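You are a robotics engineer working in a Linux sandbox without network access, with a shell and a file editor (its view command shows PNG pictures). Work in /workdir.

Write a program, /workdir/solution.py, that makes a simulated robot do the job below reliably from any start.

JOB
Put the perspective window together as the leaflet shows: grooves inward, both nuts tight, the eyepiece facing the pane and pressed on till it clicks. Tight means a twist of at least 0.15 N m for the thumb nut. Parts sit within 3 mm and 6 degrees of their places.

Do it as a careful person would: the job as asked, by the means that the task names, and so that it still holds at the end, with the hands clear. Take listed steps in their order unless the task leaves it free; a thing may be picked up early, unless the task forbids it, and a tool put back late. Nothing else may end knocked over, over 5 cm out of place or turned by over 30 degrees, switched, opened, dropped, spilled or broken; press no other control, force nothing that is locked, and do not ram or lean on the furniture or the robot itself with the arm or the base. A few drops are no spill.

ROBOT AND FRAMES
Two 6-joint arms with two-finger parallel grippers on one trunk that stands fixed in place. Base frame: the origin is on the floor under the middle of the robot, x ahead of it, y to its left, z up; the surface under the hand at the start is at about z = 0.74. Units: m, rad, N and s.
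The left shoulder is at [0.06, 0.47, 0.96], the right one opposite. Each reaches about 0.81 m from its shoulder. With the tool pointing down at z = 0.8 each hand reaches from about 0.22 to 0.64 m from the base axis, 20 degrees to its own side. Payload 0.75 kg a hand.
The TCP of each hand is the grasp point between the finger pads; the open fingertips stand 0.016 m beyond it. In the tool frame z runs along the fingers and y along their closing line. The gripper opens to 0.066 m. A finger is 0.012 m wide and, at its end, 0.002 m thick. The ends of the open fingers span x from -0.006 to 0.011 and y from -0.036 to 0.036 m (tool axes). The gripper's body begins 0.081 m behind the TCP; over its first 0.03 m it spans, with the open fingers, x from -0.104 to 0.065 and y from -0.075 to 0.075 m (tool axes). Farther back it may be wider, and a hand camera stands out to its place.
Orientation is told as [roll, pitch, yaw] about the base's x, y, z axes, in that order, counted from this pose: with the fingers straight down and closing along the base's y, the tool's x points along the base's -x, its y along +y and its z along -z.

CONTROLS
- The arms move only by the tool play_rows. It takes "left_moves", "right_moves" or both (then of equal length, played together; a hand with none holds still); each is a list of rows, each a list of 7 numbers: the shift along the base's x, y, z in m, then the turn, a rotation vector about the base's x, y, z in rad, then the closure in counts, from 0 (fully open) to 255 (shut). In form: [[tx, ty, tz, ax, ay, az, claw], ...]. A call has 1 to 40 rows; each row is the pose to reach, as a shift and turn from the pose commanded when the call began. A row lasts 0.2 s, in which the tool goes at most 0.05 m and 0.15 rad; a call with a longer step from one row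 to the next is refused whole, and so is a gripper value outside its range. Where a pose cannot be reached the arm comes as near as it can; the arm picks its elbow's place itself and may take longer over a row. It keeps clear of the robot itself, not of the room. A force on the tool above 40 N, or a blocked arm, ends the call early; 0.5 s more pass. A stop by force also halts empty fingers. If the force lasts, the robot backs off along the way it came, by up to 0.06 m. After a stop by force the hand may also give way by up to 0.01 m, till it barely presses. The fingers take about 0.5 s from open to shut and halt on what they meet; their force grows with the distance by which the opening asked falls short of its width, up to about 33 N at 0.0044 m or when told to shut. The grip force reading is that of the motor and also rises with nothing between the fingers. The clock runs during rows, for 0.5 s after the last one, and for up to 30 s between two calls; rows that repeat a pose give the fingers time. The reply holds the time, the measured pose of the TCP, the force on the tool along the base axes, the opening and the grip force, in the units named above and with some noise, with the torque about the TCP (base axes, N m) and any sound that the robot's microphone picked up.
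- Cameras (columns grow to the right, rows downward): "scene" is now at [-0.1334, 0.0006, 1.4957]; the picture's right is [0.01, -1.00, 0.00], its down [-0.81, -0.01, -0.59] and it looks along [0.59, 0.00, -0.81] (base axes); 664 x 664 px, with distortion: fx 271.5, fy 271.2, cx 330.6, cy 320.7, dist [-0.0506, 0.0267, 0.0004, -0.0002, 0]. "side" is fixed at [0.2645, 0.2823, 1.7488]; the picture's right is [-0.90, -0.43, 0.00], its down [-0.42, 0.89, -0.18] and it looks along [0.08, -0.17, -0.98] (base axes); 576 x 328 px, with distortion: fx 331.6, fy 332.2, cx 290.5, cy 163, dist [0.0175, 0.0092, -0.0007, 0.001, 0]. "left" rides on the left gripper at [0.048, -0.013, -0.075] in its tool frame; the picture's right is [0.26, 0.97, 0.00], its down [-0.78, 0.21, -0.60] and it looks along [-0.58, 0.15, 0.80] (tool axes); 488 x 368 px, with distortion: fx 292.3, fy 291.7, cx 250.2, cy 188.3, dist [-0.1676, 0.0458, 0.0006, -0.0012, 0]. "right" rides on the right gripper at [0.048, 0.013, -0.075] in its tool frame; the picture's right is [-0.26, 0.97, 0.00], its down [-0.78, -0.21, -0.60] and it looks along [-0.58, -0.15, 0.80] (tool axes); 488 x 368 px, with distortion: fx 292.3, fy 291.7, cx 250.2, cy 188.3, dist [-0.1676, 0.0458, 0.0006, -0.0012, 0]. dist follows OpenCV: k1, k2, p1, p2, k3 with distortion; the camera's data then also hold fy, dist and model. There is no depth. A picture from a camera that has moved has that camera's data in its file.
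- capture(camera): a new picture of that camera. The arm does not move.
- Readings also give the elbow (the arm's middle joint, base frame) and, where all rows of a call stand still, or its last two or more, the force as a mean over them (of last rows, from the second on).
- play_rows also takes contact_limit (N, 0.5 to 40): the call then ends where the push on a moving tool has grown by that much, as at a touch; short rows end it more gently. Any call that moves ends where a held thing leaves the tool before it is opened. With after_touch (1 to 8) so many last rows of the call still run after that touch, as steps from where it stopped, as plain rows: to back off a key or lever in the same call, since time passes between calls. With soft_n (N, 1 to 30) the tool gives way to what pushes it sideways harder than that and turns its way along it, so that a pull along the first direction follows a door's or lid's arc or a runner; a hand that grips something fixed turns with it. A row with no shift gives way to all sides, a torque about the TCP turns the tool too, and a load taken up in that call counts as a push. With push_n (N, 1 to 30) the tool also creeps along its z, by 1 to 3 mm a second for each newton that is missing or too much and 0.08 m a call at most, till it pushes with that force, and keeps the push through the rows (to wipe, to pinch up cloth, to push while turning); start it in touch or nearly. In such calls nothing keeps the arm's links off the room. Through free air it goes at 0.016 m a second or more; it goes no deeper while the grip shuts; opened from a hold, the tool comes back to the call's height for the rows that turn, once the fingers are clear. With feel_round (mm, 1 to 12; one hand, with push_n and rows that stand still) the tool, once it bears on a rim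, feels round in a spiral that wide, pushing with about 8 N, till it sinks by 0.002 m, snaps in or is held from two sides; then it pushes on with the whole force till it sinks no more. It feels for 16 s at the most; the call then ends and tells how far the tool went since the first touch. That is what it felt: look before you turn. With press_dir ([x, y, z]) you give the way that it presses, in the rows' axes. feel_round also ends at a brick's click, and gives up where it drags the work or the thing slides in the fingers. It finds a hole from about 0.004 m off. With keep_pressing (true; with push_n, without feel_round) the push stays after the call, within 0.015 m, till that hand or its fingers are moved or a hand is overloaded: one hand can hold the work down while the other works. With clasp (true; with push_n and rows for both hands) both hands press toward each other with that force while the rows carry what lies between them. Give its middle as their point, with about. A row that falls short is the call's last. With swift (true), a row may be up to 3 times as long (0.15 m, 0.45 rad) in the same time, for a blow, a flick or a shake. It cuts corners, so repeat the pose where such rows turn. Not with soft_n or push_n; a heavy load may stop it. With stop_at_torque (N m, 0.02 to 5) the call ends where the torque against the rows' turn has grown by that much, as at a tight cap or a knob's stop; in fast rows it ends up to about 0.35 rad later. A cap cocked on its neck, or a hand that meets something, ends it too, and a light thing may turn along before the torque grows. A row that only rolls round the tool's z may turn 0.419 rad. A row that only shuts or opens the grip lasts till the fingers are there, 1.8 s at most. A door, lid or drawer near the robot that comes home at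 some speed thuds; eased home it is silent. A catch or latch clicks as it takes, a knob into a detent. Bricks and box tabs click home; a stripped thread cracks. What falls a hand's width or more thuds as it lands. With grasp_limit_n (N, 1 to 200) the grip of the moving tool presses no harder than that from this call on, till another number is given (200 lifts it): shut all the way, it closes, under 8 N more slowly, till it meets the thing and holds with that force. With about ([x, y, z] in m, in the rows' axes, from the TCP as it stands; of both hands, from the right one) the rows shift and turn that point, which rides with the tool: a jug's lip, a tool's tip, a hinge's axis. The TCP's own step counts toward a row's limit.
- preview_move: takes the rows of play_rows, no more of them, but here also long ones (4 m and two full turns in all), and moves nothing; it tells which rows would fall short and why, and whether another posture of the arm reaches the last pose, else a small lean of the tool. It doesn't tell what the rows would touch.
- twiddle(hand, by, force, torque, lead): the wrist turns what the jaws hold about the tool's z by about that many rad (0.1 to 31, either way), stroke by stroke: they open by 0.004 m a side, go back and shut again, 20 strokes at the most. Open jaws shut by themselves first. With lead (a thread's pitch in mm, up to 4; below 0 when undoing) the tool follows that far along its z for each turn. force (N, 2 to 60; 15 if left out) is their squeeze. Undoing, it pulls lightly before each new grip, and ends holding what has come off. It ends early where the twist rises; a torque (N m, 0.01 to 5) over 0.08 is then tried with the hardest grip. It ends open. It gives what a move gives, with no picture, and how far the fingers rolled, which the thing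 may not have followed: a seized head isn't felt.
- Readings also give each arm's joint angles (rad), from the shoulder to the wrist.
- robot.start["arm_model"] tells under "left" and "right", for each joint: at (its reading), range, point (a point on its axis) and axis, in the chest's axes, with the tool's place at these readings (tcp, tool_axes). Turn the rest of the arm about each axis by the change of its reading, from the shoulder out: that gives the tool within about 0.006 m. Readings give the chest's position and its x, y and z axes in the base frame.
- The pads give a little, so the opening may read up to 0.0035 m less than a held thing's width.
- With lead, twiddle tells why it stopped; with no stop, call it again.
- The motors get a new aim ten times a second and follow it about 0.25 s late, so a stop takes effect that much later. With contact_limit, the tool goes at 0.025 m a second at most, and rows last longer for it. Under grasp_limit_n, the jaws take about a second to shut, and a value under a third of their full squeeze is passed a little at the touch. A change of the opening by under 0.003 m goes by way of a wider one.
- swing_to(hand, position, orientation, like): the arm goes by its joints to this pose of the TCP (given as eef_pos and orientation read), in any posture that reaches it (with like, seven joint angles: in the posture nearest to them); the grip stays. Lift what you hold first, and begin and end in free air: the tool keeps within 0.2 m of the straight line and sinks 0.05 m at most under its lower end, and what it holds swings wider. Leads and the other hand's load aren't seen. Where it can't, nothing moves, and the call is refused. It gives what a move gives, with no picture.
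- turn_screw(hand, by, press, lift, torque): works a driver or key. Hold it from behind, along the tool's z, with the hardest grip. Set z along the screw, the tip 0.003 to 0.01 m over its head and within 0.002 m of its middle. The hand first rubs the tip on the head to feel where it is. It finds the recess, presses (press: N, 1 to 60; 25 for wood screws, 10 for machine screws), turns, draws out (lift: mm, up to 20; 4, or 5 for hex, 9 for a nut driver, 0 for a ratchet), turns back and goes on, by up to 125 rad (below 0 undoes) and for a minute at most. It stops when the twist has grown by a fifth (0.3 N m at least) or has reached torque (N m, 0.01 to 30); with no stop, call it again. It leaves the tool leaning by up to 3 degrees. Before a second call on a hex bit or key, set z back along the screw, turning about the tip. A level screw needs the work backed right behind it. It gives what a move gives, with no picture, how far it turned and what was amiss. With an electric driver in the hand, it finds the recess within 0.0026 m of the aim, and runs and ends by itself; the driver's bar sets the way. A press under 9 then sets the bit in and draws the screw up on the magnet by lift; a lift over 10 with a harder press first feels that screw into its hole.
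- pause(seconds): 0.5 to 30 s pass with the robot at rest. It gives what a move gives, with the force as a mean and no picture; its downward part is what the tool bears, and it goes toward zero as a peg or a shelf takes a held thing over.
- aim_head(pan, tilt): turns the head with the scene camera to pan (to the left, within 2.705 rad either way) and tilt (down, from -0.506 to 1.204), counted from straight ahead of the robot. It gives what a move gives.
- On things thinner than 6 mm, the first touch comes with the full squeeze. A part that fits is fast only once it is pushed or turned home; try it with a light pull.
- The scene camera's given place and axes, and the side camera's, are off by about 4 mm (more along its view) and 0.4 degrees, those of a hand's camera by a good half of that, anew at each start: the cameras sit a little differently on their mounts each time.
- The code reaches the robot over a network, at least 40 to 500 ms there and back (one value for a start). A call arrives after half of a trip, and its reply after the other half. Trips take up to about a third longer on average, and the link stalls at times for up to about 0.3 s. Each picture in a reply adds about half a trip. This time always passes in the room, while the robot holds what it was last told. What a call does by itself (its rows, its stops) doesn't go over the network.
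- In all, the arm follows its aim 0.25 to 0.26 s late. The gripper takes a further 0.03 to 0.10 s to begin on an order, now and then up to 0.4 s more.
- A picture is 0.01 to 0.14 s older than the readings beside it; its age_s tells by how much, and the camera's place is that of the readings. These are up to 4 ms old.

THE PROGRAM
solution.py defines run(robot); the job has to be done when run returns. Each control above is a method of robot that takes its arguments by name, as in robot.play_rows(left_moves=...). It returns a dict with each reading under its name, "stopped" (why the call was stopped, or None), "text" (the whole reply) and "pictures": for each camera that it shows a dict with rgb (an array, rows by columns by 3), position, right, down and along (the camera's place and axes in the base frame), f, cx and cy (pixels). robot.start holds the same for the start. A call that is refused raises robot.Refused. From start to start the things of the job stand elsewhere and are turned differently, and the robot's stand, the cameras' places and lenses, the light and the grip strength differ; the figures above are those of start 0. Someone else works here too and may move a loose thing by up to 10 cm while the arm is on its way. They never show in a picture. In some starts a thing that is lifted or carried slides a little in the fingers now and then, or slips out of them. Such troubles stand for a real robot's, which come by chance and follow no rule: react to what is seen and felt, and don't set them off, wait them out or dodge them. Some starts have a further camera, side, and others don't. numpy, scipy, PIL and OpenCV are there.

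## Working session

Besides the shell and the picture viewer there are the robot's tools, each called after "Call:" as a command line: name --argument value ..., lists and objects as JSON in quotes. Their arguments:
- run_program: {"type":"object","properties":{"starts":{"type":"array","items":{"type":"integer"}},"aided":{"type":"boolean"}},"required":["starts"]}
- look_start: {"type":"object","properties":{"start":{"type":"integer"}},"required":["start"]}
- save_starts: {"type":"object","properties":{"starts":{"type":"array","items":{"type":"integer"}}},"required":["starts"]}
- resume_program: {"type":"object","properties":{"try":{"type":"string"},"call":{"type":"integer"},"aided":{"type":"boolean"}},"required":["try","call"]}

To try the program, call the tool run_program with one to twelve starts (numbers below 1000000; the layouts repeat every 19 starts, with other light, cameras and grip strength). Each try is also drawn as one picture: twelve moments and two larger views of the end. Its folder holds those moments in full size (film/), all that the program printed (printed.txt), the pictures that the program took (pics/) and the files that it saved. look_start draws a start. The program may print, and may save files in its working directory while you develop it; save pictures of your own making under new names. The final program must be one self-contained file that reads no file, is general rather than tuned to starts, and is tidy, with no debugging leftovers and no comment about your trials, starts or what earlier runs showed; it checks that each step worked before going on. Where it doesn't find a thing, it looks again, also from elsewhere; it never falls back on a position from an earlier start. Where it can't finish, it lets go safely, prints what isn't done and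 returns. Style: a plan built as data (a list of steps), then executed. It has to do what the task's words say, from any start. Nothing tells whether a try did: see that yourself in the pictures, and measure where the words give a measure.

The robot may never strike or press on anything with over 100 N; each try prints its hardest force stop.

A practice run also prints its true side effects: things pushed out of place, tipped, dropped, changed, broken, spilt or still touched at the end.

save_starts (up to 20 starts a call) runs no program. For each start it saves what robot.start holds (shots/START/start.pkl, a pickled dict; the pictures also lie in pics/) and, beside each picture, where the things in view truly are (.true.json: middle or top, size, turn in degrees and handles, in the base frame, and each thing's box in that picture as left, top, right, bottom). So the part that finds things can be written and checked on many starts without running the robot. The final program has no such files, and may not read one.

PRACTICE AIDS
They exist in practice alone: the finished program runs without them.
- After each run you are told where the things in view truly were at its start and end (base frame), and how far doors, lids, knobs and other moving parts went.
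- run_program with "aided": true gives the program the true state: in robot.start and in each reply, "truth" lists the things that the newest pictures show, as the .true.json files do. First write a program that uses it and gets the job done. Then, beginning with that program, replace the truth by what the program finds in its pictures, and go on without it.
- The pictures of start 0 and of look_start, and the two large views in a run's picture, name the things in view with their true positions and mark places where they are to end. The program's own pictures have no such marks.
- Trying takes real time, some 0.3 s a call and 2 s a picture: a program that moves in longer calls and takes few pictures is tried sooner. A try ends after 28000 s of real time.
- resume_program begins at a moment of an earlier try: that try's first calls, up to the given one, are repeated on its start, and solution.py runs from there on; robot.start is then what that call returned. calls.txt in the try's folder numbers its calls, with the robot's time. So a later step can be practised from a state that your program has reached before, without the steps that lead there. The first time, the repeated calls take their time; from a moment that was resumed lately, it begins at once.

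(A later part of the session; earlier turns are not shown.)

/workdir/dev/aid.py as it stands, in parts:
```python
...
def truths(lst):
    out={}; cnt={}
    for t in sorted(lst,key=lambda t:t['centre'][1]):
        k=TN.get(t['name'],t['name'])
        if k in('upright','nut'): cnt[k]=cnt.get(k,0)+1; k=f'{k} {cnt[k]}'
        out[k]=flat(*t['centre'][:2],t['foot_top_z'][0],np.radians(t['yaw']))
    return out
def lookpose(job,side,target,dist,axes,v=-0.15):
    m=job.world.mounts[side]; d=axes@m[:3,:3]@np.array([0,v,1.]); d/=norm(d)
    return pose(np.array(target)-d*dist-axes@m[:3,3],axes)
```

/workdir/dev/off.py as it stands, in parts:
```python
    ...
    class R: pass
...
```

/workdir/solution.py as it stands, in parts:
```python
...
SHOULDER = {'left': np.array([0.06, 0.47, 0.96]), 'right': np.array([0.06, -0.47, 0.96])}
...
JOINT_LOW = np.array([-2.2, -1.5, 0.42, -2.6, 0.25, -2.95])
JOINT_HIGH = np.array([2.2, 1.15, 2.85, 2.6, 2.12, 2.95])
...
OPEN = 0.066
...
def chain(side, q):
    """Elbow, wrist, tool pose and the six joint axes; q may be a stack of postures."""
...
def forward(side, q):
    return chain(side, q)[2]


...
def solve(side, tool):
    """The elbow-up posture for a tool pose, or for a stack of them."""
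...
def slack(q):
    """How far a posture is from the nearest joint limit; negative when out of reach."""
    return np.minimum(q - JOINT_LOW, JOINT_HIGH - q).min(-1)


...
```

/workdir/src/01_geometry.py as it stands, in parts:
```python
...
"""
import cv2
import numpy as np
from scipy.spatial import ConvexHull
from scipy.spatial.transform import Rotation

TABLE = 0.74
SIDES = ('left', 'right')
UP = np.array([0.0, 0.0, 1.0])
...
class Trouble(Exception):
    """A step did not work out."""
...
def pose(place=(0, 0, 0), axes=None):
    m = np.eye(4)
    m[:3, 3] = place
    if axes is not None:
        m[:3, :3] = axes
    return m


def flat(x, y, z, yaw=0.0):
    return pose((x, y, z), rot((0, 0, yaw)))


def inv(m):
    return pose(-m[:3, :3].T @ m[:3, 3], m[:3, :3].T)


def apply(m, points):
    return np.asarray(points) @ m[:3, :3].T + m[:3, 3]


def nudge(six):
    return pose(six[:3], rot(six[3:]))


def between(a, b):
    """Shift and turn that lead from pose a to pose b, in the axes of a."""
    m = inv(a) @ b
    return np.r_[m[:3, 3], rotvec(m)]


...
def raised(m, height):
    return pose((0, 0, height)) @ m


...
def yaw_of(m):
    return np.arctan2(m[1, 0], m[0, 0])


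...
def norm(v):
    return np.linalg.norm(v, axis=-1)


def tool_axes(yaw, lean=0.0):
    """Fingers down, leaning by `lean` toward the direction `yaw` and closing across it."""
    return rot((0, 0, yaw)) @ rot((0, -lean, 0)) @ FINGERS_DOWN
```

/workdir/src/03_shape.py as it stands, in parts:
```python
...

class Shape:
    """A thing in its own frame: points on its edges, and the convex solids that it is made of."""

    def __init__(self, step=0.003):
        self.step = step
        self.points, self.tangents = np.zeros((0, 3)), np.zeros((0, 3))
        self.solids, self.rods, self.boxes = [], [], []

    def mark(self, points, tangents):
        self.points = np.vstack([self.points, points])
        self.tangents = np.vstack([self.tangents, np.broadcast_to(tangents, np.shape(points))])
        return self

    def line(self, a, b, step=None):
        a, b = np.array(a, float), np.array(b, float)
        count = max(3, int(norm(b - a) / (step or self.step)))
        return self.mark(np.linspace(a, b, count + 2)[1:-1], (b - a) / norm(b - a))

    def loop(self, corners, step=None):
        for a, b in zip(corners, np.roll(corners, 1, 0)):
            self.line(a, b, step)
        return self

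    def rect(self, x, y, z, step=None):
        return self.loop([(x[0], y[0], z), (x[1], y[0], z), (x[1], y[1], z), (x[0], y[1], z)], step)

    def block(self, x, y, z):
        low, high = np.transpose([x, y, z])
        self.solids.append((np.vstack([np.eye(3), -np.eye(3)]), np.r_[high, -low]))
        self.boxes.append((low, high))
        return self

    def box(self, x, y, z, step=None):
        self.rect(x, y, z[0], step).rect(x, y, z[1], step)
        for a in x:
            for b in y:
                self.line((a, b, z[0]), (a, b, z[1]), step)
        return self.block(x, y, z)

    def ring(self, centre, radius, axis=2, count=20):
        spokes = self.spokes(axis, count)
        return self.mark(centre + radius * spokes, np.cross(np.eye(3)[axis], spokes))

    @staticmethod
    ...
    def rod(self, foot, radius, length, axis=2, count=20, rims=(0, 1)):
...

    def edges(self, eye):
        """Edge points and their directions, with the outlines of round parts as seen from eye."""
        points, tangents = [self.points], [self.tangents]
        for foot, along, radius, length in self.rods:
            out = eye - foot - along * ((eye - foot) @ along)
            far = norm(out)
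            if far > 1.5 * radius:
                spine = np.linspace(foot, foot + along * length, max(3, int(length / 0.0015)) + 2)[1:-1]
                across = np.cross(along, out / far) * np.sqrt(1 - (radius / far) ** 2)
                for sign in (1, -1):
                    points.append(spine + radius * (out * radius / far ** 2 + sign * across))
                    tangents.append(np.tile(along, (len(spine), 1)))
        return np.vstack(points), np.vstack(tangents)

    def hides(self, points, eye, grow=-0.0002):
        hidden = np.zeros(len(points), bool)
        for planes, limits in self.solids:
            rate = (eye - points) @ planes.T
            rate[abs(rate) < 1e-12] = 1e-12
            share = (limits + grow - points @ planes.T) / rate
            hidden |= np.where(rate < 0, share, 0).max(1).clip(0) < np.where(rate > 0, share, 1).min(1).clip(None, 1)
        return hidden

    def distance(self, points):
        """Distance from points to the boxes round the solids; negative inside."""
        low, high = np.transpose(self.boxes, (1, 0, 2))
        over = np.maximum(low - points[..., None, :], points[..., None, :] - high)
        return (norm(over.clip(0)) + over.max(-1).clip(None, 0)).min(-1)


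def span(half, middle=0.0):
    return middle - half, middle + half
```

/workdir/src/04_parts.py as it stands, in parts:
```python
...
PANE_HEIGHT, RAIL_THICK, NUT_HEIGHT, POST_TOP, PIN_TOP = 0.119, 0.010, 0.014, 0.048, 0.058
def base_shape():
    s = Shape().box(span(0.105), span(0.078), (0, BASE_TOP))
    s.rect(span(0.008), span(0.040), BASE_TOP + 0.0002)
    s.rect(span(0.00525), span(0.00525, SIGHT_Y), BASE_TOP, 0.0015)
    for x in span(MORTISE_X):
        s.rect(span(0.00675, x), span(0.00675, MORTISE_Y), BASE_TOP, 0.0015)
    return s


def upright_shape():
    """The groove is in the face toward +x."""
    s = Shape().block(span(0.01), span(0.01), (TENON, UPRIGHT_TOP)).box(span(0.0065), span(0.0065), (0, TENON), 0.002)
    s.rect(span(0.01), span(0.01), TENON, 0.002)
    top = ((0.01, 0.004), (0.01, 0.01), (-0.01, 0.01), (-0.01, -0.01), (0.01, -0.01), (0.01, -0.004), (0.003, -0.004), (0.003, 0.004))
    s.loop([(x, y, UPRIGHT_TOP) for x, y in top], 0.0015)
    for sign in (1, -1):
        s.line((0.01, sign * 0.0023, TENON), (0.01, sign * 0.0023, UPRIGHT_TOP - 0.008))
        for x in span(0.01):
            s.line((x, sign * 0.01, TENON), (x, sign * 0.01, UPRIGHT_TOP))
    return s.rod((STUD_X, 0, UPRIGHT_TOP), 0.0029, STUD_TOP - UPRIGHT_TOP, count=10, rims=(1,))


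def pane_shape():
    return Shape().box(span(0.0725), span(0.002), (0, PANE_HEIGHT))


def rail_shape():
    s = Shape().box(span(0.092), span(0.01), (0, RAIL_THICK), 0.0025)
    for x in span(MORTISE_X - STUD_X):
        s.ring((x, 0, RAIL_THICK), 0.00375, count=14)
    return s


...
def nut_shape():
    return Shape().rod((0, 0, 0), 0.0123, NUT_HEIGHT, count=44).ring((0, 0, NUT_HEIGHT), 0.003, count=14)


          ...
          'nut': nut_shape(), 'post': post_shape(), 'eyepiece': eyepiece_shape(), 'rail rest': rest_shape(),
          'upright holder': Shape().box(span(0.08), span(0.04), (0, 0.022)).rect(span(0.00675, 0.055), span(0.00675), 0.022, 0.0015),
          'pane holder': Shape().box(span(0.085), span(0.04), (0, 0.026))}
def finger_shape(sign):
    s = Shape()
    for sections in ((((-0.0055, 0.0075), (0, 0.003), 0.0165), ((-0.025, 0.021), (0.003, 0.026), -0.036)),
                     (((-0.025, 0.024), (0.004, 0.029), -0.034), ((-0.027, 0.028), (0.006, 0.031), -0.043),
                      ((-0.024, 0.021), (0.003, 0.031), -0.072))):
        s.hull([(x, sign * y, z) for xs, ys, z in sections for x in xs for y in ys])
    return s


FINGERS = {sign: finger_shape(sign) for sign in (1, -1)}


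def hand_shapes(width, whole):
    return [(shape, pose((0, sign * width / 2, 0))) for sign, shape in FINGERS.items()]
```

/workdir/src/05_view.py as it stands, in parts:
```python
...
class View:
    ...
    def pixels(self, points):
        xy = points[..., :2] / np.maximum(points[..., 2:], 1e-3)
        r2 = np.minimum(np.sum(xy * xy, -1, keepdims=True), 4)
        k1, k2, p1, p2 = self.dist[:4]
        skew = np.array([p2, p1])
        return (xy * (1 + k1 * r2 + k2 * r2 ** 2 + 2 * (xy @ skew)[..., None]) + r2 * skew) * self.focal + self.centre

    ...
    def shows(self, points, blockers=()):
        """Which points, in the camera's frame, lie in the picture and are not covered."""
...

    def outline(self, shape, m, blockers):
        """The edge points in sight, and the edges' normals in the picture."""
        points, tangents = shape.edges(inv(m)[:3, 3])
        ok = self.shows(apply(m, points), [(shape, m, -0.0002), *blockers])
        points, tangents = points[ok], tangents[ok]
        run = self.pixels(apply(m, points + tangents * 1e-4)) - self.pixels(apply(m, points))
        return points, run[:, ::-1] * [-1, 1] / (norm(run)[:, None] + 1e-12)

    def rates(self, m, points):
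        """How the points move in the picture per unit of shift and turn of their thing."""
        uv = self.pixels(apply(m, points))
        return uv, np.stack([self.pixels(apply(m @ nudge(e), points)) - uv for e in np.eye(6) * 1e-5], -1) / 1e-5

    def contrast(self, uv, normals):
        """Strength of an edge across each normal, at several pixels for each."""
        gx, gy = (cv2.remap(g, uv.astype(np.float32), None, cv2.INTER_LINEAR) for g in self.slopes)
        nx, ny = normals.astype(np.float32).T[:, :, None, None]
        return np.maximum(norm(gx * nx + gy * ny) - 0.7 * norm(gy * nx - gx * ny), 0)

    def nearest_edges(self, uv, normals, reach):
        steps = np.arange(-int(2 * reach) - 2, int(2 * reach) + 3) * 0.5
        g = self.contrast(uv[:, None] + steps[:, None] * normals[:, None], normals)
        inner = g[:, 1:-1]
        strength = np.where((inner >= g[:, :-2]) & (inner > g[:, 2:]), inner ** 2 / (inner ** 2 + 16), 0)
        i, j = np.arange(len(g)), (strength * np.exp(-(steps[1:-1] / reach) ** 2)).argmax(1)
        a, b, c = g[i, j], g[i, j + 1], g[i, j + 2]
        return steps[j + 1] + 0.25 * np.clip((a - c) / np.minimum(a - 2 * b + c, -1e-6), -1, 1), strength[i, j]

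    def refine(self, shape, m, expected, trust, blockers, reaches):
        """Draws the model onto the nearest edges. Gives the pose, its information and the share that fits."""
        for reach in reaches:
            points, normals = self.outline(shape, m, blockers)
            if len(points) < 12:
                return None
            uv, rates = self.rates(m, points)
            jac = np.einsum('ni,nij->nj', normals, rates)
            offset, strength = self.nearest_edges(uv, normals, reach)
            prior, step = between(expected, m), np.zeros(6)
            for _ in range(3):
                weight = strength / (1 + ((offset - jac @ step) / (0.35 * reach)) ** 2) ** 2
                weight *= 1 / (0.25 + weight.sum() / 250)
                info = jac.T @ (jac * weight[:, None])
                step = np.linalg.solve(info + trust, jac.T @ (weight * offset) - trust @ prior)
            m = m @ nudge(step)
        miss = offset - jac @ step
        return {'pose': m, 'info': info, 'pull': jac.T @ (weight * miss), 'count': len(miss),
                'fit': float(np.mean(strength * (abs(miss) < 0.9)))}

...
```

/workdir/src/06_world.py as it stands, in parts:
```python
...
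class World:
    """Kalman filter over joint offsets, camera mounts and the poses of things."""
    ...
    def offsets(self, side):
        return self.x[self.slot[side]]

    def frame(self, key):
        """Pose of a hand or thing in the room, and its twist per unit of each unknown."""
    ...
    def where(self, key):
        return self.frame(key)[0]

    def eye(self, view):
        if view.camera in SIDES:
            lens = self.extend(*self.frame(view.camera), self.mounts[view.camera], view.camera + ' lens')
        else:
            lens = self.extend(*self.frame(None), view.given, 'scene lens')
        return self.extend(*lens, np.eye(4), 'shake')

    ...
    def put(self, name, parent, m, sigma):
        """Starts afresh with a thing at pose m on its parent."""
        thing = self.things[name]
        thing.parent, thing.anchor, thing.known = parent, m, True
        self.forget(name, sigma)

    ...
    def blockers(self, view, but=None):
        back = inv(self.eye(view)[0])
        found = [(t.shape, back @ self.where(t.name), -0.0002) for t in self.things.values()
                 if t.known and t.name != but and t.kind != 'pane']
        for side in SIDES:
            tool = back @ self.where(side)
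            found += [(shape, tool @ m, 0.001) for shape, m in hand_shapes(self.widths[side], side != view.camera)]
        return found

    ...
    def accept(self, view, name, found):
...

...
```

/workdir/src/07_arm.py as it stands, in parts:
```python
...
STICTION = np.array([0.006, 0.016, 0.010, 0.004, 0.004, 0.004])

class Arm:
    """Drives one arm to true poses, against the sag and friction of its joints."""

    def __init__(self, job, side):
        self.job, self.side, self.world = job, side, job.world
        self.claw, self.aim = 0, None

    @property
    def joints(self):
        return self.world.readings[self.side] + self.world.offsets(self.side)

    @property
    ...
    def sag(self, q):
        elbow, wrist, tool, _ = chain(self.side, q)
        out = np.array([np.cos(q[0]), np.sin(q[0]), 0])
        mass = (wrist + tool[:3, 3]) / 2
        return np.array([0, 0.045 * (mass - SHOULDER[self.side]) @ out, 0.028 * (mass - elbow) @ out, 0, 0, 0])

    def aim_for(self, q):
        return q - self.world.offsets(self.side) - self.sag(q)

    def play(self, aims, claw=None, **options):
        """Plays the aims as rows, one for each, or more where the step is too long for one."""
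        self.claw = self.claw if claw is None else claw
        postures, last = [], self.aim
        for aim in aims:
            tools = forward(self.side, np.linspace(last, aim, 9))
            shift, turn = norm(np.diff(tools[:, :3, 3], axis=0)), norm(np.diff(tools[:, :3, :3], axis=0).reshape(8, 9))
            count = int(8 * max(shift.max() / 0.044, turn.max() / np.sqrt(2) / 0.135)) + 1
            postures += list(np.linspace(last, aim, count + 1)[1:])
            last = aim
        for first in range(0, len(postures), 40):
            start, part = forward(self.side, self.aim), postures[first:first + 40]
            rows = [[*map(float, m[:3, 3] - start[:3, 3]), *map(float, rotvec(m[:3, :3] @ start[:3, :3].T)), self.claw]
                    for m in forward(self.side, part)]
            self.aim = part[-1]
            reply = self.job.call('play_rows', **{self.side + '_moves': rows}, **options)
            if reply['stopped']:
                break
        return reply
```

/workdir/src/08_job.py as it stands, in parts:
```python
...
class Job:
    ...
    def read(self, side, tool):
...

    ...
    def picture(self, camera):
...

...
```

View /tmp/m.png

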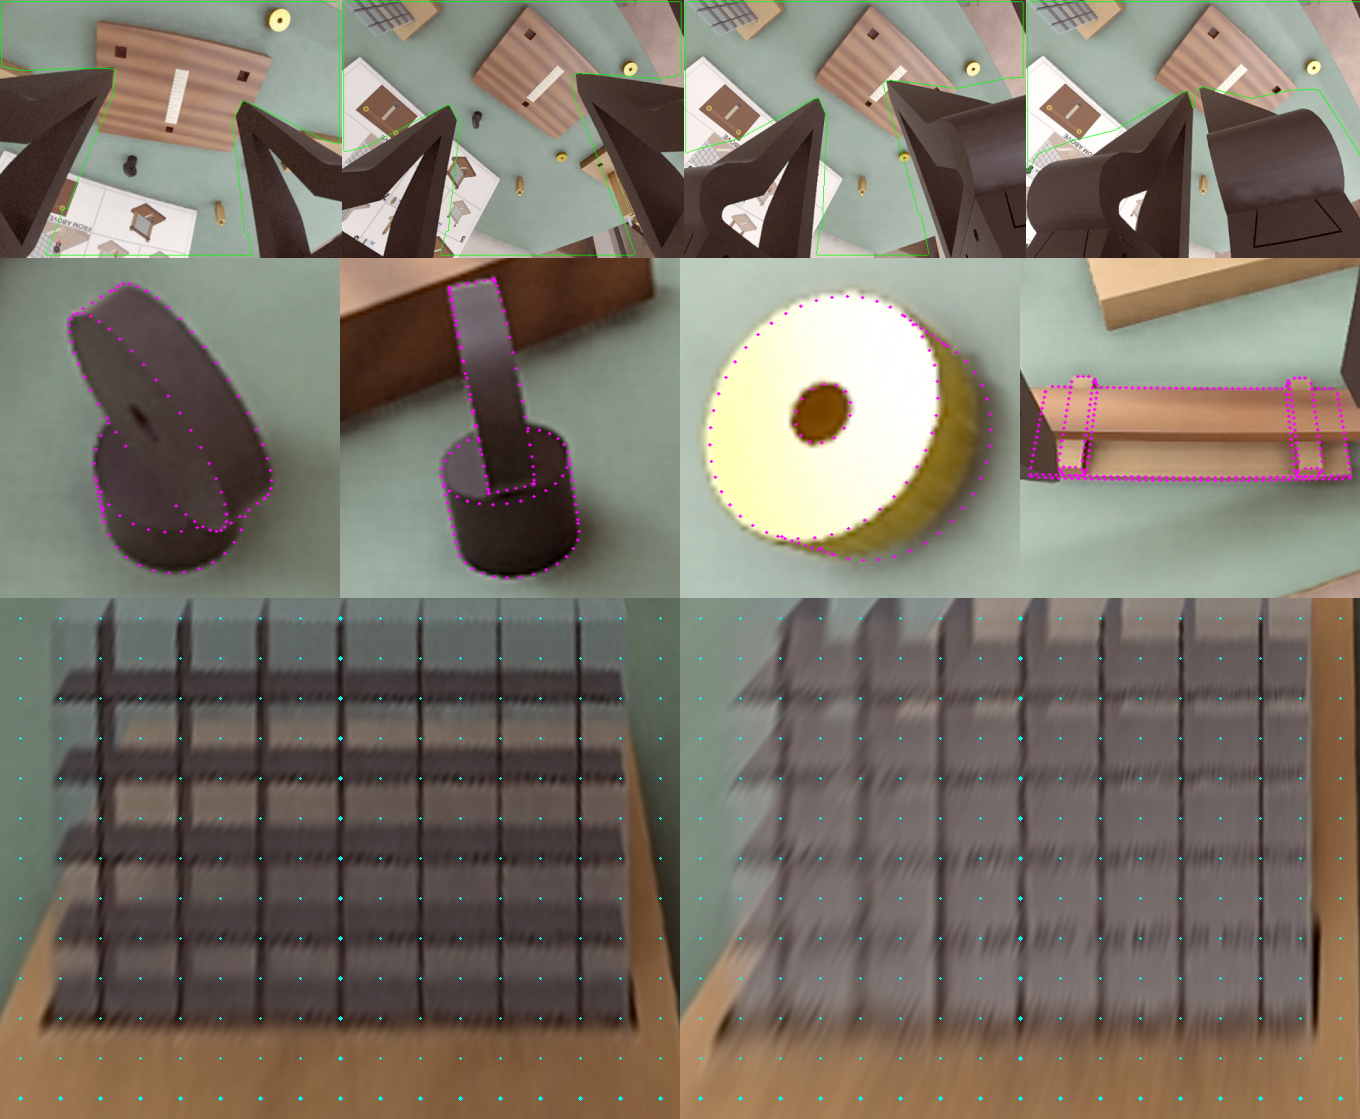

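```bash
cd /workdir; df -h . | tail -1
python3 - <<'EOF'
s=open('src/03_shape.py').read()
a=s.index("class Shape"); b=s.index("    def block(")
s=s[:a]+'''class Shape:
    """A thing in its own frame: points on its edges, and the convex solids that it is made of.

    An edge point is a row of place, direction and the way to its darker side (zero if unknown).
    """

    def __init__(self, step=0.003):
        self.step, self.marks = step, np.zeros((0, 9))
        self.solids, self.rods, self.bars, self.boxes = [], [], [], []

    def mark(self, points, tangents, darker=0.0):
        self.marks = np.vstack([self.marks, np.hstack(np.broadcast_arrays(points, tangents, darker))])
        return self

    def line(self, a, b, step=None, darker=0.0):
        a, b = np.array(a, float), np.array(b, float)
        count = max(3, int(norm(b - a) / (step or self.step)))
        return self.mark(np.linspace(a, b, count + 2)[1:-1], (b - a) / norm(b - a), darker)

    def loop(self, corners, step=None, dark=0):
        """Corners counter-clockwise from above; dark is 1 if the inside is darker, -1 if lighter."""
        for a, b in zip(np.roll(corners, 1, 0), corners):
            self.line(a, b, step, dark * np.cross(UP, b - a) / norm(b - a))
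        return self

    def rect(self, x, y, z, step=None, dark=0):
        return self.loop([(x[0], y[0], z), (x[1], y[0], z), (x[1], y[1], z), (x[0], y[1], z)], step, dark)

'''+s[b:]
s=s.replace('''    def ring(self, centre, radius, axis=2, count=20):
        spokes = self.spokes(axis, count)
        return self.mark(centre + radius * spokes, np.cross(np.eye(3)[axis], spokes))
''','''    def ring(self, centre, radius, axis=2, count=20, dark=0):
        spokes = self.spokes(axis, count)
        return self.mark(centre + radius * spokes, np.cross(np.eye(3)[axis], spokes), -dark * spokes)

    def bar(self, a, b, half):
        """A thin dark bar from a to b, of which only the outline shows."""
        self.bars.append((np.array(a, float), np.array(b, float), np.array(half)))
        return self
''')
a=s.index("    def edges("); b=s.index("    def hides(")
s=s[:a]+'''    def edges(self, eye):
        """All edge points, with the outlines of rods and bars as seen from eye."""
        seen = Shape(0.0015)
        for foot, along, radius, length in self.rods:
            out = eye - foot - along * ((eye - foot) @ along)
            far = norm(out)
            if far > 1.5 * radius:
                across = np.cross(along, out / far) * np.sqrt(1 - (radius / far) ** 2)
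                for sign in (1, -1):
                    start = foot + radius * (out * radius / far ** 2 + sign * across)
                    seen.line(start, start + along * length)
        for a, b, half in self.bars:
            across = np.cross(b - a, eye - a)
            for side in (across / norm(across), -across / norm(across)):
                seen.line(a + np.sign(side) * half, b + np.sign(side) * half, 0.0035, -side)
        return np.vstack([self.marks, seen.marks])

'''+s[b:]
s=s.replace('''

def span(''','''
    def skin(self, step=0.012):
        """Points along the edges of the boxes round the solids."""
        wire = Shape(step)
        for low, high in self.boxes:
            wire.box(*zip(low, high)).mark(np.array(list(itertools.product(*zip(low, high)))), 0.0)
        return wire.marks[:, :3]


def span(''')
open('src/03_shape.py','w').write(s)
s=open('src/01_geometry.py').read().replace("import cv2\n","import itertools\n\nimport cv2\n");open('src/01_geometry.py','w').write(s)

s=open('src/05_view.py').read()
a=s.index("    def outline("); b=s.index("    def rates(")
s=s[:a]+'''    def outline(self, shape, m, blockers):
        """The edge points in sight; for each its normal in the picture, and 1 or -1 if that points to the dark."""
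        marks = shape.edges(inv(m)[:3, 3])
        marks = marks[self.shows(apply(m, marks[:, :3]), [(shape, m, -0.0002), *blockers])]
        points = marks[:, :3]
        uv = self.pixels(apply(m, points))
        run, darker = (self.pixels(apply(m, points + way * 1e-4)) - uv for way in (marks[:, 3:6], marks[:, 6:]))
        normals = run[:, ::-1] * [-1, 1] / (norm(run)[:, None] + 1e-12)
        return points, np.c_[normals, np.sign(np.sum(normals * darker, 1))]

'''+s[b:]
s=s.replace('''        nx, ny = normals.astype(np.float32).T[:, :, None, None]
        return np.maximum(norm(gx * nx + gy * ny) - 0.7 * norm(gy * nx - gx * ny), 0)''','''        nx, ny, dark = normals.astype(np.float32).T[:, :, None, None]
        across = gx * nx + gy * ny
        return np.maximum(norm(across) - 0.7 * norm(gy * nx - gx * ny), 0) * ((across * dark)[..., 0] <= 0)''')
s=s.replace("steps[:, None] * normals[:, None], normals)","steps[:, None] * normals[:, None, :2], normals)").replace("np.einsum('ni,nij->nj', normals, rates)","np.einsum('ni,nij->nj', normals[:, :2], rates)")
open('src/05_view.py','w').write(s)

s=open('src/04_parts.py').read()
s=s.replace("BASE_TOP + 0.0002)","BASE_TOP + 0.0002, dark=-1)").replace("BASE_TOP, 0.0015)","BASE_TOP, 0.0015, 1)").replace("0.022, 0.0015)","0.022, 0.0015, 1)")
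s=s.replace("UPRIGHT_TOP - 0.008))","UPRIGHT_TOP - 0.008), darker=(0, -sign, 0))").replace("0.00375, count=14)","0.00375, count=14, dark=1)")
s=s.replace("    return Shape().box(span(0.0725), span(0.002), (0, PANE_HEIGHT))",'''    s = Shape(0.006).box(span(0.0725), span(0.002), (0, PANE_HEIGHT))
    s.solids.clear()
    for k in range(-3, 4):
        s.bar((0.02 * k, 0, 0.001), (0.02 * k, 0, PANE_HEIGHT - 0.001), (0.0006, 0.0021, 0))
    for z in PANE_HEIGHT / 2 + 0.02 * np.arange(-2, 3):
        s.bar((-0.07, 0, z), (0.07, 0, z), (0, 0.0021, 0.0006))
    return s''')
s=s.replace("    return Shape().rod((0, 0, 0), 0.0123, NUT_HEIGHT, count=44).ring((0, 0, NUT_HEIGHT), 0.003, count=14)",
"    s = Shape().rod((0, 0, 0.003), 0.0125, NUT_HEIGHT - 0.003, count=44).block(span(0.006), span(0.006), (0, 0.003))\n    return s.ring((0, 0, NUT_HEIGHT), 0.003, count=14, dark=1)")
s=s.replace("((-0.025, 0.021), (0.003, 0.026), -0.036)","((-0.021, 0.02), (0.003, 0.024), -0.036)").replace("((-0.025, 0.024), (0.004, 0.029), -0.034), ((-0.027, 0.028), (0.006, 0.031), -0.043)","((-0.02, 0.023), (0.004, 0.028), -0.034), ((-0.024, 0.027), (0.007, 0.031), -0.043)")
a=s.index("FINGERS = {")
s=s[:a]+'''FINGERS = {sign: finger_shape(sign) for sign in (1, -1)}
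PALM = (Shape().block(span(0.024), span(0.079), (-0.098, -0.072)).block((-0.11, -0.02), span(0.032), (-0.14, -0.088))
        .block(span(0.03), span(0.03), (-0.23, -0.098)).block((0.02, 0.06), span(0.026), (-0.096, -0.074)))


def hand_shapes(width, whole):
    """What of a hand can cover things in a picture, with poses in the tool's frame."""
    return [(shape, pose((0, sign * width / 2, 0))) for sign, shape in FINGERS.items()] + [(PALM, np.eye(4))] * whole


def hand_balls(width):
    """Balls that fill a hand: rows of centre and radius in the tool's frame."""
    balls = [(x, y, -0.085, 0.017) for x in span(0.012) for y in np.linspace(-0.066, 0.066, 7)]
    balls += [(0.048, y, -0.085, 0.015) for y in span(0.013)] + [(-0.082, y, -0.11, 0.028) for y in span(0.012)]
    balls += [(-0.045, 0, -0.122, 0.03), (0, 0, -0.122, 0.032), (0, 0, -0.16, 0.036)]
    for z, half, thick in ((0.0145, 0.0045, 0.003), (0.007, 0.006, 0.006), (-0.002, 0.008, 0.009), (-0.014, 0.01, 0.014),
                           (-0.028, 0.013, 0.022), (-0.043, 0.014, 0.03), (-0.06, 0.011, 0.03)):
        balls += [(x, y, z, thick / 2) for x in span(half, 0.001) for y in span((width + thick) / 2)]
    return np.array(balls)


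'''
open('src/04_parts.py','w').write(s)
s=open('src/06_world.py').read()
s=s.replace("if t.known and t.name != but and t.kind != 'pane']","if t.known and t.name != but]")
s=s.rstrip()+'''

    # Room to move

    def carried(self, side):
        return [t for t in self.things.values() if t.known and t.parent == side]

    def body(self, side, postures, width, load=()):
        """Centres (posture, ball, xyz) and radii of the balls that fill an arm and its load."""
        elbow, wrist, tool, _ = chain(side, postures)
        balls = np.vstack([hand_balls(width)] + [np.c_[points, 0 * points[:, 0]] for points in load])
        hand = balls[:, :3] @ tool[:, :3, :3].transpose(0, 2, 1) + tool[:, None, :3, 3]
        fore = np.linspace(wrist, elbow, 7, axis=1)
        return np.hstack([hand, fore]), np.r_[balls[:, 3], np.full(7, 0.045)]

    def load(self, side):
        back = inv(self.where(side))
        return [apply(back @ self.where(t.name), t.shape.skin()) for t in self.carried(side)]

    def obstacles(self, ignore=()):
        return [(t.shape, self.where(t.name)) for t in self.things.values()
                if t.known and t.name not in ignore and t.parent not in SIDES]

    def clearance(self, side, postures, width=None, load=None, obstacles=None, other=True):
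        """For each posture, the least gap between the arm with its load and anything else."""
        width = self.widths[side] if width is None else width
        centres, radii = self.body(side, np.reshape(postures, (-1, 6)), width, self.load(side) if load is None else load)
        gaps = centres[..., 2] - TABLE
        low, high = centres.min((0, 1)), centres.max((0, 1))
        for shape, m in self.obstacles() if obstacles is None else obstacles:
            if norm(np.maximum(low - m[:3, 3], m[:3, 3] - high).clip(0)) < np.abs(shape.boxes).max() * 1.8 + 0.08:
                gaps = np.minimum(gaps, shape.distance(apply(inv(m), centres)))
        gaps = (gaps - radii).min(1)
        if other:
            mate = SIDES[1 - SIDES.index(side)]
            theirs, sizes = self.body(mate, [self.readings[mate] + self.offsets(mate)], self.widths[mate], self.load(mate))
            apart = cdist(centres.reshape(-1, 3), theirs[0]) - sizes
            gaps = np.minimum(gaps, (apart.min(1).reshape(len(centres), -1) - radii).min(1) - 0.02)
        return gaps


'''
open('src/06_world.py','w').write(s)
s=open('src/01_geometry.py').read().replace("from scipy.spatial.transform","from scipy.spatial.distance import cdist\nfrom scipy.spatial.transform");open('src/01_geometry.py','w').write(s)

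s=open('src/07_arm.py').read()
a=s.index("        elbow, wrist, tool, _ = chain(self.side, q)"); b=s.index("    def aim_for")
s=s[:a]+'''        elbow, wrist, tool, _ = chain(self.side, q)
        levers = np.diff([SHOULDER[self.side], elbow, wrist, tool[:3, 3]], axis=0) @ [np.cos(q[0]), np.sin(q[0]), 0]
        return np.array([0, levers @ [0.055, 0.027, 0.015], levers @ [0, 0.036, 0.015], 0, levers[2] * 0.015, 0])

'''+s[b:]
s=s.replace('''            if reply['stopped']:
                break
        return reply
''','''            if reply['stopped'] or abs(self.aim_for(self.joints) - self.aim).max() > 0.15:
                self.aim = self.aim_for(self.joints)
                break
        return reply

    def straight(self, start, end, step=0.02):
        """Postures along a straight line of the tool."""
        way = between(start, end)
        count = int(max(norm(way[:3]) / step, norm(way[3:]) / (4 * step))) + 1
        return solve(self.side, np.array([start @ nudge(way * k / count) for k in range(1, count + 1)]))

    def glide(self, target, step=0.02, claw=None, tail=(), **options):
        postures = self.straight(self.tool, target, step)
        if slack(postures).min() < -0.09:
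            raise Trouble('a move is out of reach')
        aims = [self.aim_for(q) for q in postures]
        return self.play(aims + [aims[-1] + k * STICTION for k in tail], claw, **options)

    def settle(self, target, within=0.001, point=(0, 0, 0), tries=6):
        """Shakes the friction out of the joints, and corrects till the point of the tool is where it should be."""
        q = solve(self.side, target)
        for attempt in range(tries):
            self.glide(target, tail=DITHER)
            self.aim += (self.joints - q) * (0.9 if attempt == 0 else 0.5)
            miss = norm(apply(self.tool, point) - apply(target, point))
            if miss < within * (1 + attempt / tries):
                break
        return miss

    def lifted(self, q, height):
        """A posture with the tool higher up, drawn in toward the shoulder as far as reach asks."""
        tool = raised(forward(self.side, q), height)
        inward = np.array([-np.cos(q[0]), -np.sin(q[0]), 0])
        options = solve(self.side, np.array([pose(inward * d) @ tool for d in np.arange(0, 0.2, 0.01)]))
        return options[np.argmax(slack(options) > 0)]

    def route(self, goal, width=None):
        """Postures that lead to the goal without touching anything, or None."""
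        world, start = self.world, self.joints
        load, obstacles = world.load(self.side), world.obstacles()
        ends = forward(self.side, [start, goal])[:, :3, 3]
        room = world.clearance(self.side, [start, goal], width, load, obstacles)

        def free(a, b):
            postures = np.linspace(a, b, int(abs(a - b) @ [0.55, 0.55, 0.4, 0.25, 0.25, 0.1] / 0.02) + 2)
            away = cdist(forward(self.side, postures)[:, :3, 3], ends)
            need = np.minimum((room - 0.004 + 0.2 * away).min(1), 0.025)
            return slack(b) > -0.1 and (world.clearance(self.side, postures, width, load, obstacles) > need).all()

        if free(start, goal):
            return [goal]
        heights = (0.03, 0.06, 0.1, 0.15, 0.2)
        outs = [start] + [q for q in (self.lifted(start, h) for h in heights) if free(start, q)]
        ins = [goal] + [q for q in (self.lifted(goal, h) for h in heights) if free(goal, q)]
        for i, j in sorted(itertools.product(range(len(outs)), range(len(ins))), key=sum)[1:]:
            if free(outs[i], ins[j]):
                return [outs[i], ins[j], goal]
        rng = np.random.default_rng(0)
        for _ in range(60):
            a, b = outs[rng.integers(len(outs))], ins[rng.integers(len(ins))]
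            via = a + (b - a) * rng.random(6) + rng.normal((0, -0.45, 0.1, 0, 0, 0), (0.2, 0.3, 0.3, 0.1, 0.3, 0.3))
            via = via.clip(JOINT_LOW, JOINT_HIGH)
            if free(a, via) and free(via, b):
                return [a, via, b, goal]
        return None

    def travel(self, target, claw=None, tail=DITHER):
        goal = solve(self.side, target)
        width = None if claw is None else max(self.width, OPEN * (1 - claw / 255))
        route = self.route(goal, width) if slack(goal) > -0.05 else None
        if route is None:
            raise Trouble('no free way for the %s arm' % self.side)
        aims = [self.aim_for(q) for q in route]
        reply = self.play(aims + [aims[-1] + k * STICTION for k in tail], claw)
        if reply['stopped']:
            raise Trouble('the %s arm was stopped: %s' % (self.side, reply['stopped']))
        if len(tail):
            self.aim += (self.joints - goal) * 0.8

    def grip(self, claw, **options):
        return self.play([self.aim] * 3, claw, **options)
''')
s=s.replace("\n\n\nclass Arm","\nDITHER = (0, 1.3, -1.1, 0.9, -0.7, 0.5, -0.25, 0, 0)\n\n\nclass Arm")
open('src/07_arm.py','w').write(s)
s=open('src/08_job.py').read().rstrip()+'''

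    def look(self, camera, view=None):
        """Takes a picture and follows every known thing in it. Gives the names of those that were recognised."""
        view, seen = view or self.picture(camera), {}
        for name, thing in self.world.things.items():
            found = self.world.match(view, name) if thing.known else None
            if found and found['fit'] > 0.45 and found['surprise'] < 30 and found['count'] > 25:
                self.world.accept(view, name, found)
                seen[name] = found
        return seen


'''
open('src/08_job.py','w').write(s)
EOF
cat >> dev/aid.py <<'EOF'
import copy
LOG=[]
_take=Job.take_in; _match=World.match; _call=Job.call
def take_in(self,camera,picture):
    v=_take(self,camera,picture)
    p=dict(picture); p['rgb']=cv2.imencode('.png',np.asarray(p['rgb']))[1]
    LOG.append(dict(cam=camera,pic=p,before=state(self.world),res={},t=self.reply['t'])); return v
def state(w): return dict(x=w.x.copy(),cov=w.cov.copy(),rd=dict(w.readings),wd=dict(w.widths),mounts=dict(w.mounts),th={n:(t.parent,t.anchor.copy(),t.known) for n,t in w.things.items()})
def match(self,view,name):
    f=_match(self,view,name)
    if f and LOG: LOG[-1]['res'][name]=f
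    return f
NCALL=[0]
def call(self,control,**kw):
    r=_call(self,control,**kw)
    if r['stopped'] or any(k in kw for k in('feel_round','push_n')) or control=='twiddle':
        print(f"   [{r['t']}] {control}",{k:v for k,v in kw.items() if 'moves' not in k and k!='press_dir'},'stopped:',r['stopped'],'|',' ; '.join(l for l in r['text'].split('\n') if not l.startswith(('left_','right_','chest','head','t:','left joints','right joints','stopped'))))
    return r
Job.take_in=take_in; World.match=match; Job.call=call
def savelog(): pickle.dump(LOG,open('log.pkl','wb'))
def show(seen): return ' '.join(f"{n}:{f['fit']:.2f}/{f['surprise']:.0f}" for n,f in seen.items())
def aided_init(job):
    tr=truths(job.robot.start['truth'])
    for n in job.world.things:
        if n in tr: job.world.put(n,None,tr[n],(.001,.001,.0001,.001,.001,.01))
    return tr
EOF
cat > dev/x2.py <<'EOF'
def run(robot):
  try:
    job=Job(robot); w=job.world; tr=aided_init(job); L,R=job.arms['left'],job.arms['right']
    for s in SIDES: print(show(job.look(s,job.take_in(s,robot.start['pictures'][s]))))
    R.travel(pose((0.25,-0.5,1.05),tool_axes(0,0)))
    B=w.where('base'); az=np.arctan2(*(B[:3,3]-SHOULDER['left'])[1::-1])
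    for dy in (-.8,.8,0):
        L.travel(lookpose(job,'left',B[:3,3],.26,tool_axes(az+dy,.35))); print(show(job.look('left')))
    for depth,dx,dy,da in ((.004,-.02,.03,0),(.008,-.02,.0,.3),(.014,0,.0,-.3)):
        B=w.where('base'); g=pose(B[:3,3]+[0,0,.022],tool_axes(az,.45))@pose((0,0,-.016)); g=raised(g,.003)
        L.travel(raised(g,.02)); L.settle(raised(g,.005),.002)
        r=L.glide(raised(g,-depth),.003,tail=(0,0,0)); print('press',between(g,L.tool)*1000,r['left_force'])
        C=pose(B[:3,3]); g2=pose((dx,dy,0))@C@flat(0,0,0,da)@inv(C)@raised(g,-depth)
        aims=[L.aim_for(q) for q in L.straight(raised(g,-depth),g2,.006)]
        r=L.play(aims+aims[-1:]*2); print('dragged',between(g2,L.tool)*1000,r['left_force'])
        L.glide(raised(L.tool,.04))
        t=truths(robot.capture(camera='scene')['truth'])['base']; print('moved',(t[:3,3]-B[:3,3])*1000,np.degrees(yaw_of(t)-yaw_of(B)))
        w.put('base',None,t,(.001,.001,.0001,.001,.001,.01))
  finally: savelog()
EOF
cat src/*.py dev/aid.py dev/x2.py > solution.py; python3 -c "import solution"
```

```text
/dev/vda        252G  1.7G   80G   3% /
```

Call:
run_program --starts '[0]' --aided true

```text
start 0: the program ran to its end; ended at 74 s after 27 calls; force stops 0; side effects: none; picture: runs/012_start0/film.png
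truly, at the start (base frame, m): window base middle [0.512, 0.025, 0.751], turned 81.0 degrees; grooved upright middle [0.352, 0.388, 0.825], turned -166.0 degrees; grooved upright middle [0.365, 0.334, 0.825], turned -166.0 degrees; grid pane middle [0.422, -0.218, 0.805], turned -86.0 degrees; top rail middle [0.308, -0.163, 0.759], turned -106.0 degrees; sight post middle [0.377, 0.026, 0.769], turned 35.0 degrees; thumb nut middle [0.3, 0.059, 0.747], turned -164.0 degrees; thumb nut middle [0.539, 0.322, 0.747], turned -161.0 degrees; eyepiece middle [0.508, -0.125, 0.76], turned 60.0 degrees; rail rest middle [0.308, -0.163, 0.747], turned -106.0 degrees; pane holder middle [0.422, -0.218, 0.753], turned -86.0 degrees; upright holder middle [0.365, 0.334, 0.751], turned -76.0 degrees
truly, at the end (base frame, m): window base middle [0.571, 0.1, 0.751], turned 72.0 degrees; grooved upright middle [0.352, 0.388, 0.825], turned -166.0 degrees; grooved upright middle [0.365, 0.334, 0.825], turned -166.0 degrees; grid pane middle [0.422, -0.218, 0.805], turned -86.0 degrees; top rail middle [0.308, -0.163, 0.759], turned -106.0 degrees; sight post middle [0.377, 0.026, 0.769], turned 35.0 degrees; thumb nut middle [0.3, 0.059, 0.747], turned -164.0 degrees; thumb nut middle [0.539, 0.322, 0.747], turned -161.0 degrees; eyepiece middle [0.508, -0.125, 0.76], turned 60.0 degrees; leaflet middle [0.786, 0.085, 0.873], turned -94.0 degrees; upright holder middle [0.365, 0.334, 0.751], turned -76.0 degrees; pane holder middle [0.422, -0.218, 0.753], turned -86.0 degrees; rail rest middle [0.308, -0.163, 0.747], turned -106.0 degrees
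base:0.88/1 upright holder:0.80/3 upright 1:0.77/1 upright 2:0.83/1 post:0.68/1 nut 2:0.96/0
base:0.77/5 pane holder:0.75/1 rail:0.71/2 rail rest:0.82/2 pane:0.59/2 post:0.83/8 eyepiece:0.82/1
base:0.84/2 pane holder:0.84/0 eyepiece:0.65/1 nut 1:0.79/1
base:0.76/9 pane holder:0.90/1 post:0.83/0 eyepiece:0.62/1
base:0.78/9 post:0.76/0 eyepiece:0.73/3
press [ -4.7   1.2  -2.1  -1.8 -16.8   0.8] [-6.4, 5.9, 4.1]
dragged [-10.9  -3.6  -3.2  -0.2 -32.7  -3.1] [9.4, -8.6, 0.8]
moved [-2.8  2.6  0.1] -0.6064033332768406
press [ -4.4  -0.3  -1.7  -0.1 -16.8   3.8] [-9.1, 9.4, 4.5]
dragged [-14.9   4.3  -5.7   4.1 -30.8  -2. ] [9.5, -6.0, 2.2]
moved [62. 72.  0.] -7.999999999999998
press [ -6.4  -1.2  -0.3  -1.7 -24.    0.4] [-11.8, 8.3, 9.4]
dragged [-15.8  -1.8 -11.9 -16.  -35.1   0.4] [-10.2, 5.0, 7.6]
moved [0. 0. 0.] 0.0
```

```bash
cd /workdir; ls; wc -l src/*.py dev/*.py
```

```text
dev
pics
runs
shots
solution.py
src
start0
   96 src/01_geometry.py
   71 src/02_kinematics.py
  116 src/03_shape.py
  102 src/04_parts.py
  128 src/05_view.py
  163 src/06_world.py
  132 src/07_arm.py
   55 src/08_job.py
   39 dev/aid.py
   29 dev/base0.py
   16 dev/cal1.py
   16 dev/cal2.py
   27 dev/cal3.py
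   17 dev/cal4.py
   17 dev/cal5.py
   11 dev/cam.py
   72 dev/k0.py
   43 dev/kin.py
   14 dev/mont.py
   41 dev/off.py
  122 dev/vis0.py
   42 dev/x1.py
   19 dev/x2.py
 1388 total
```

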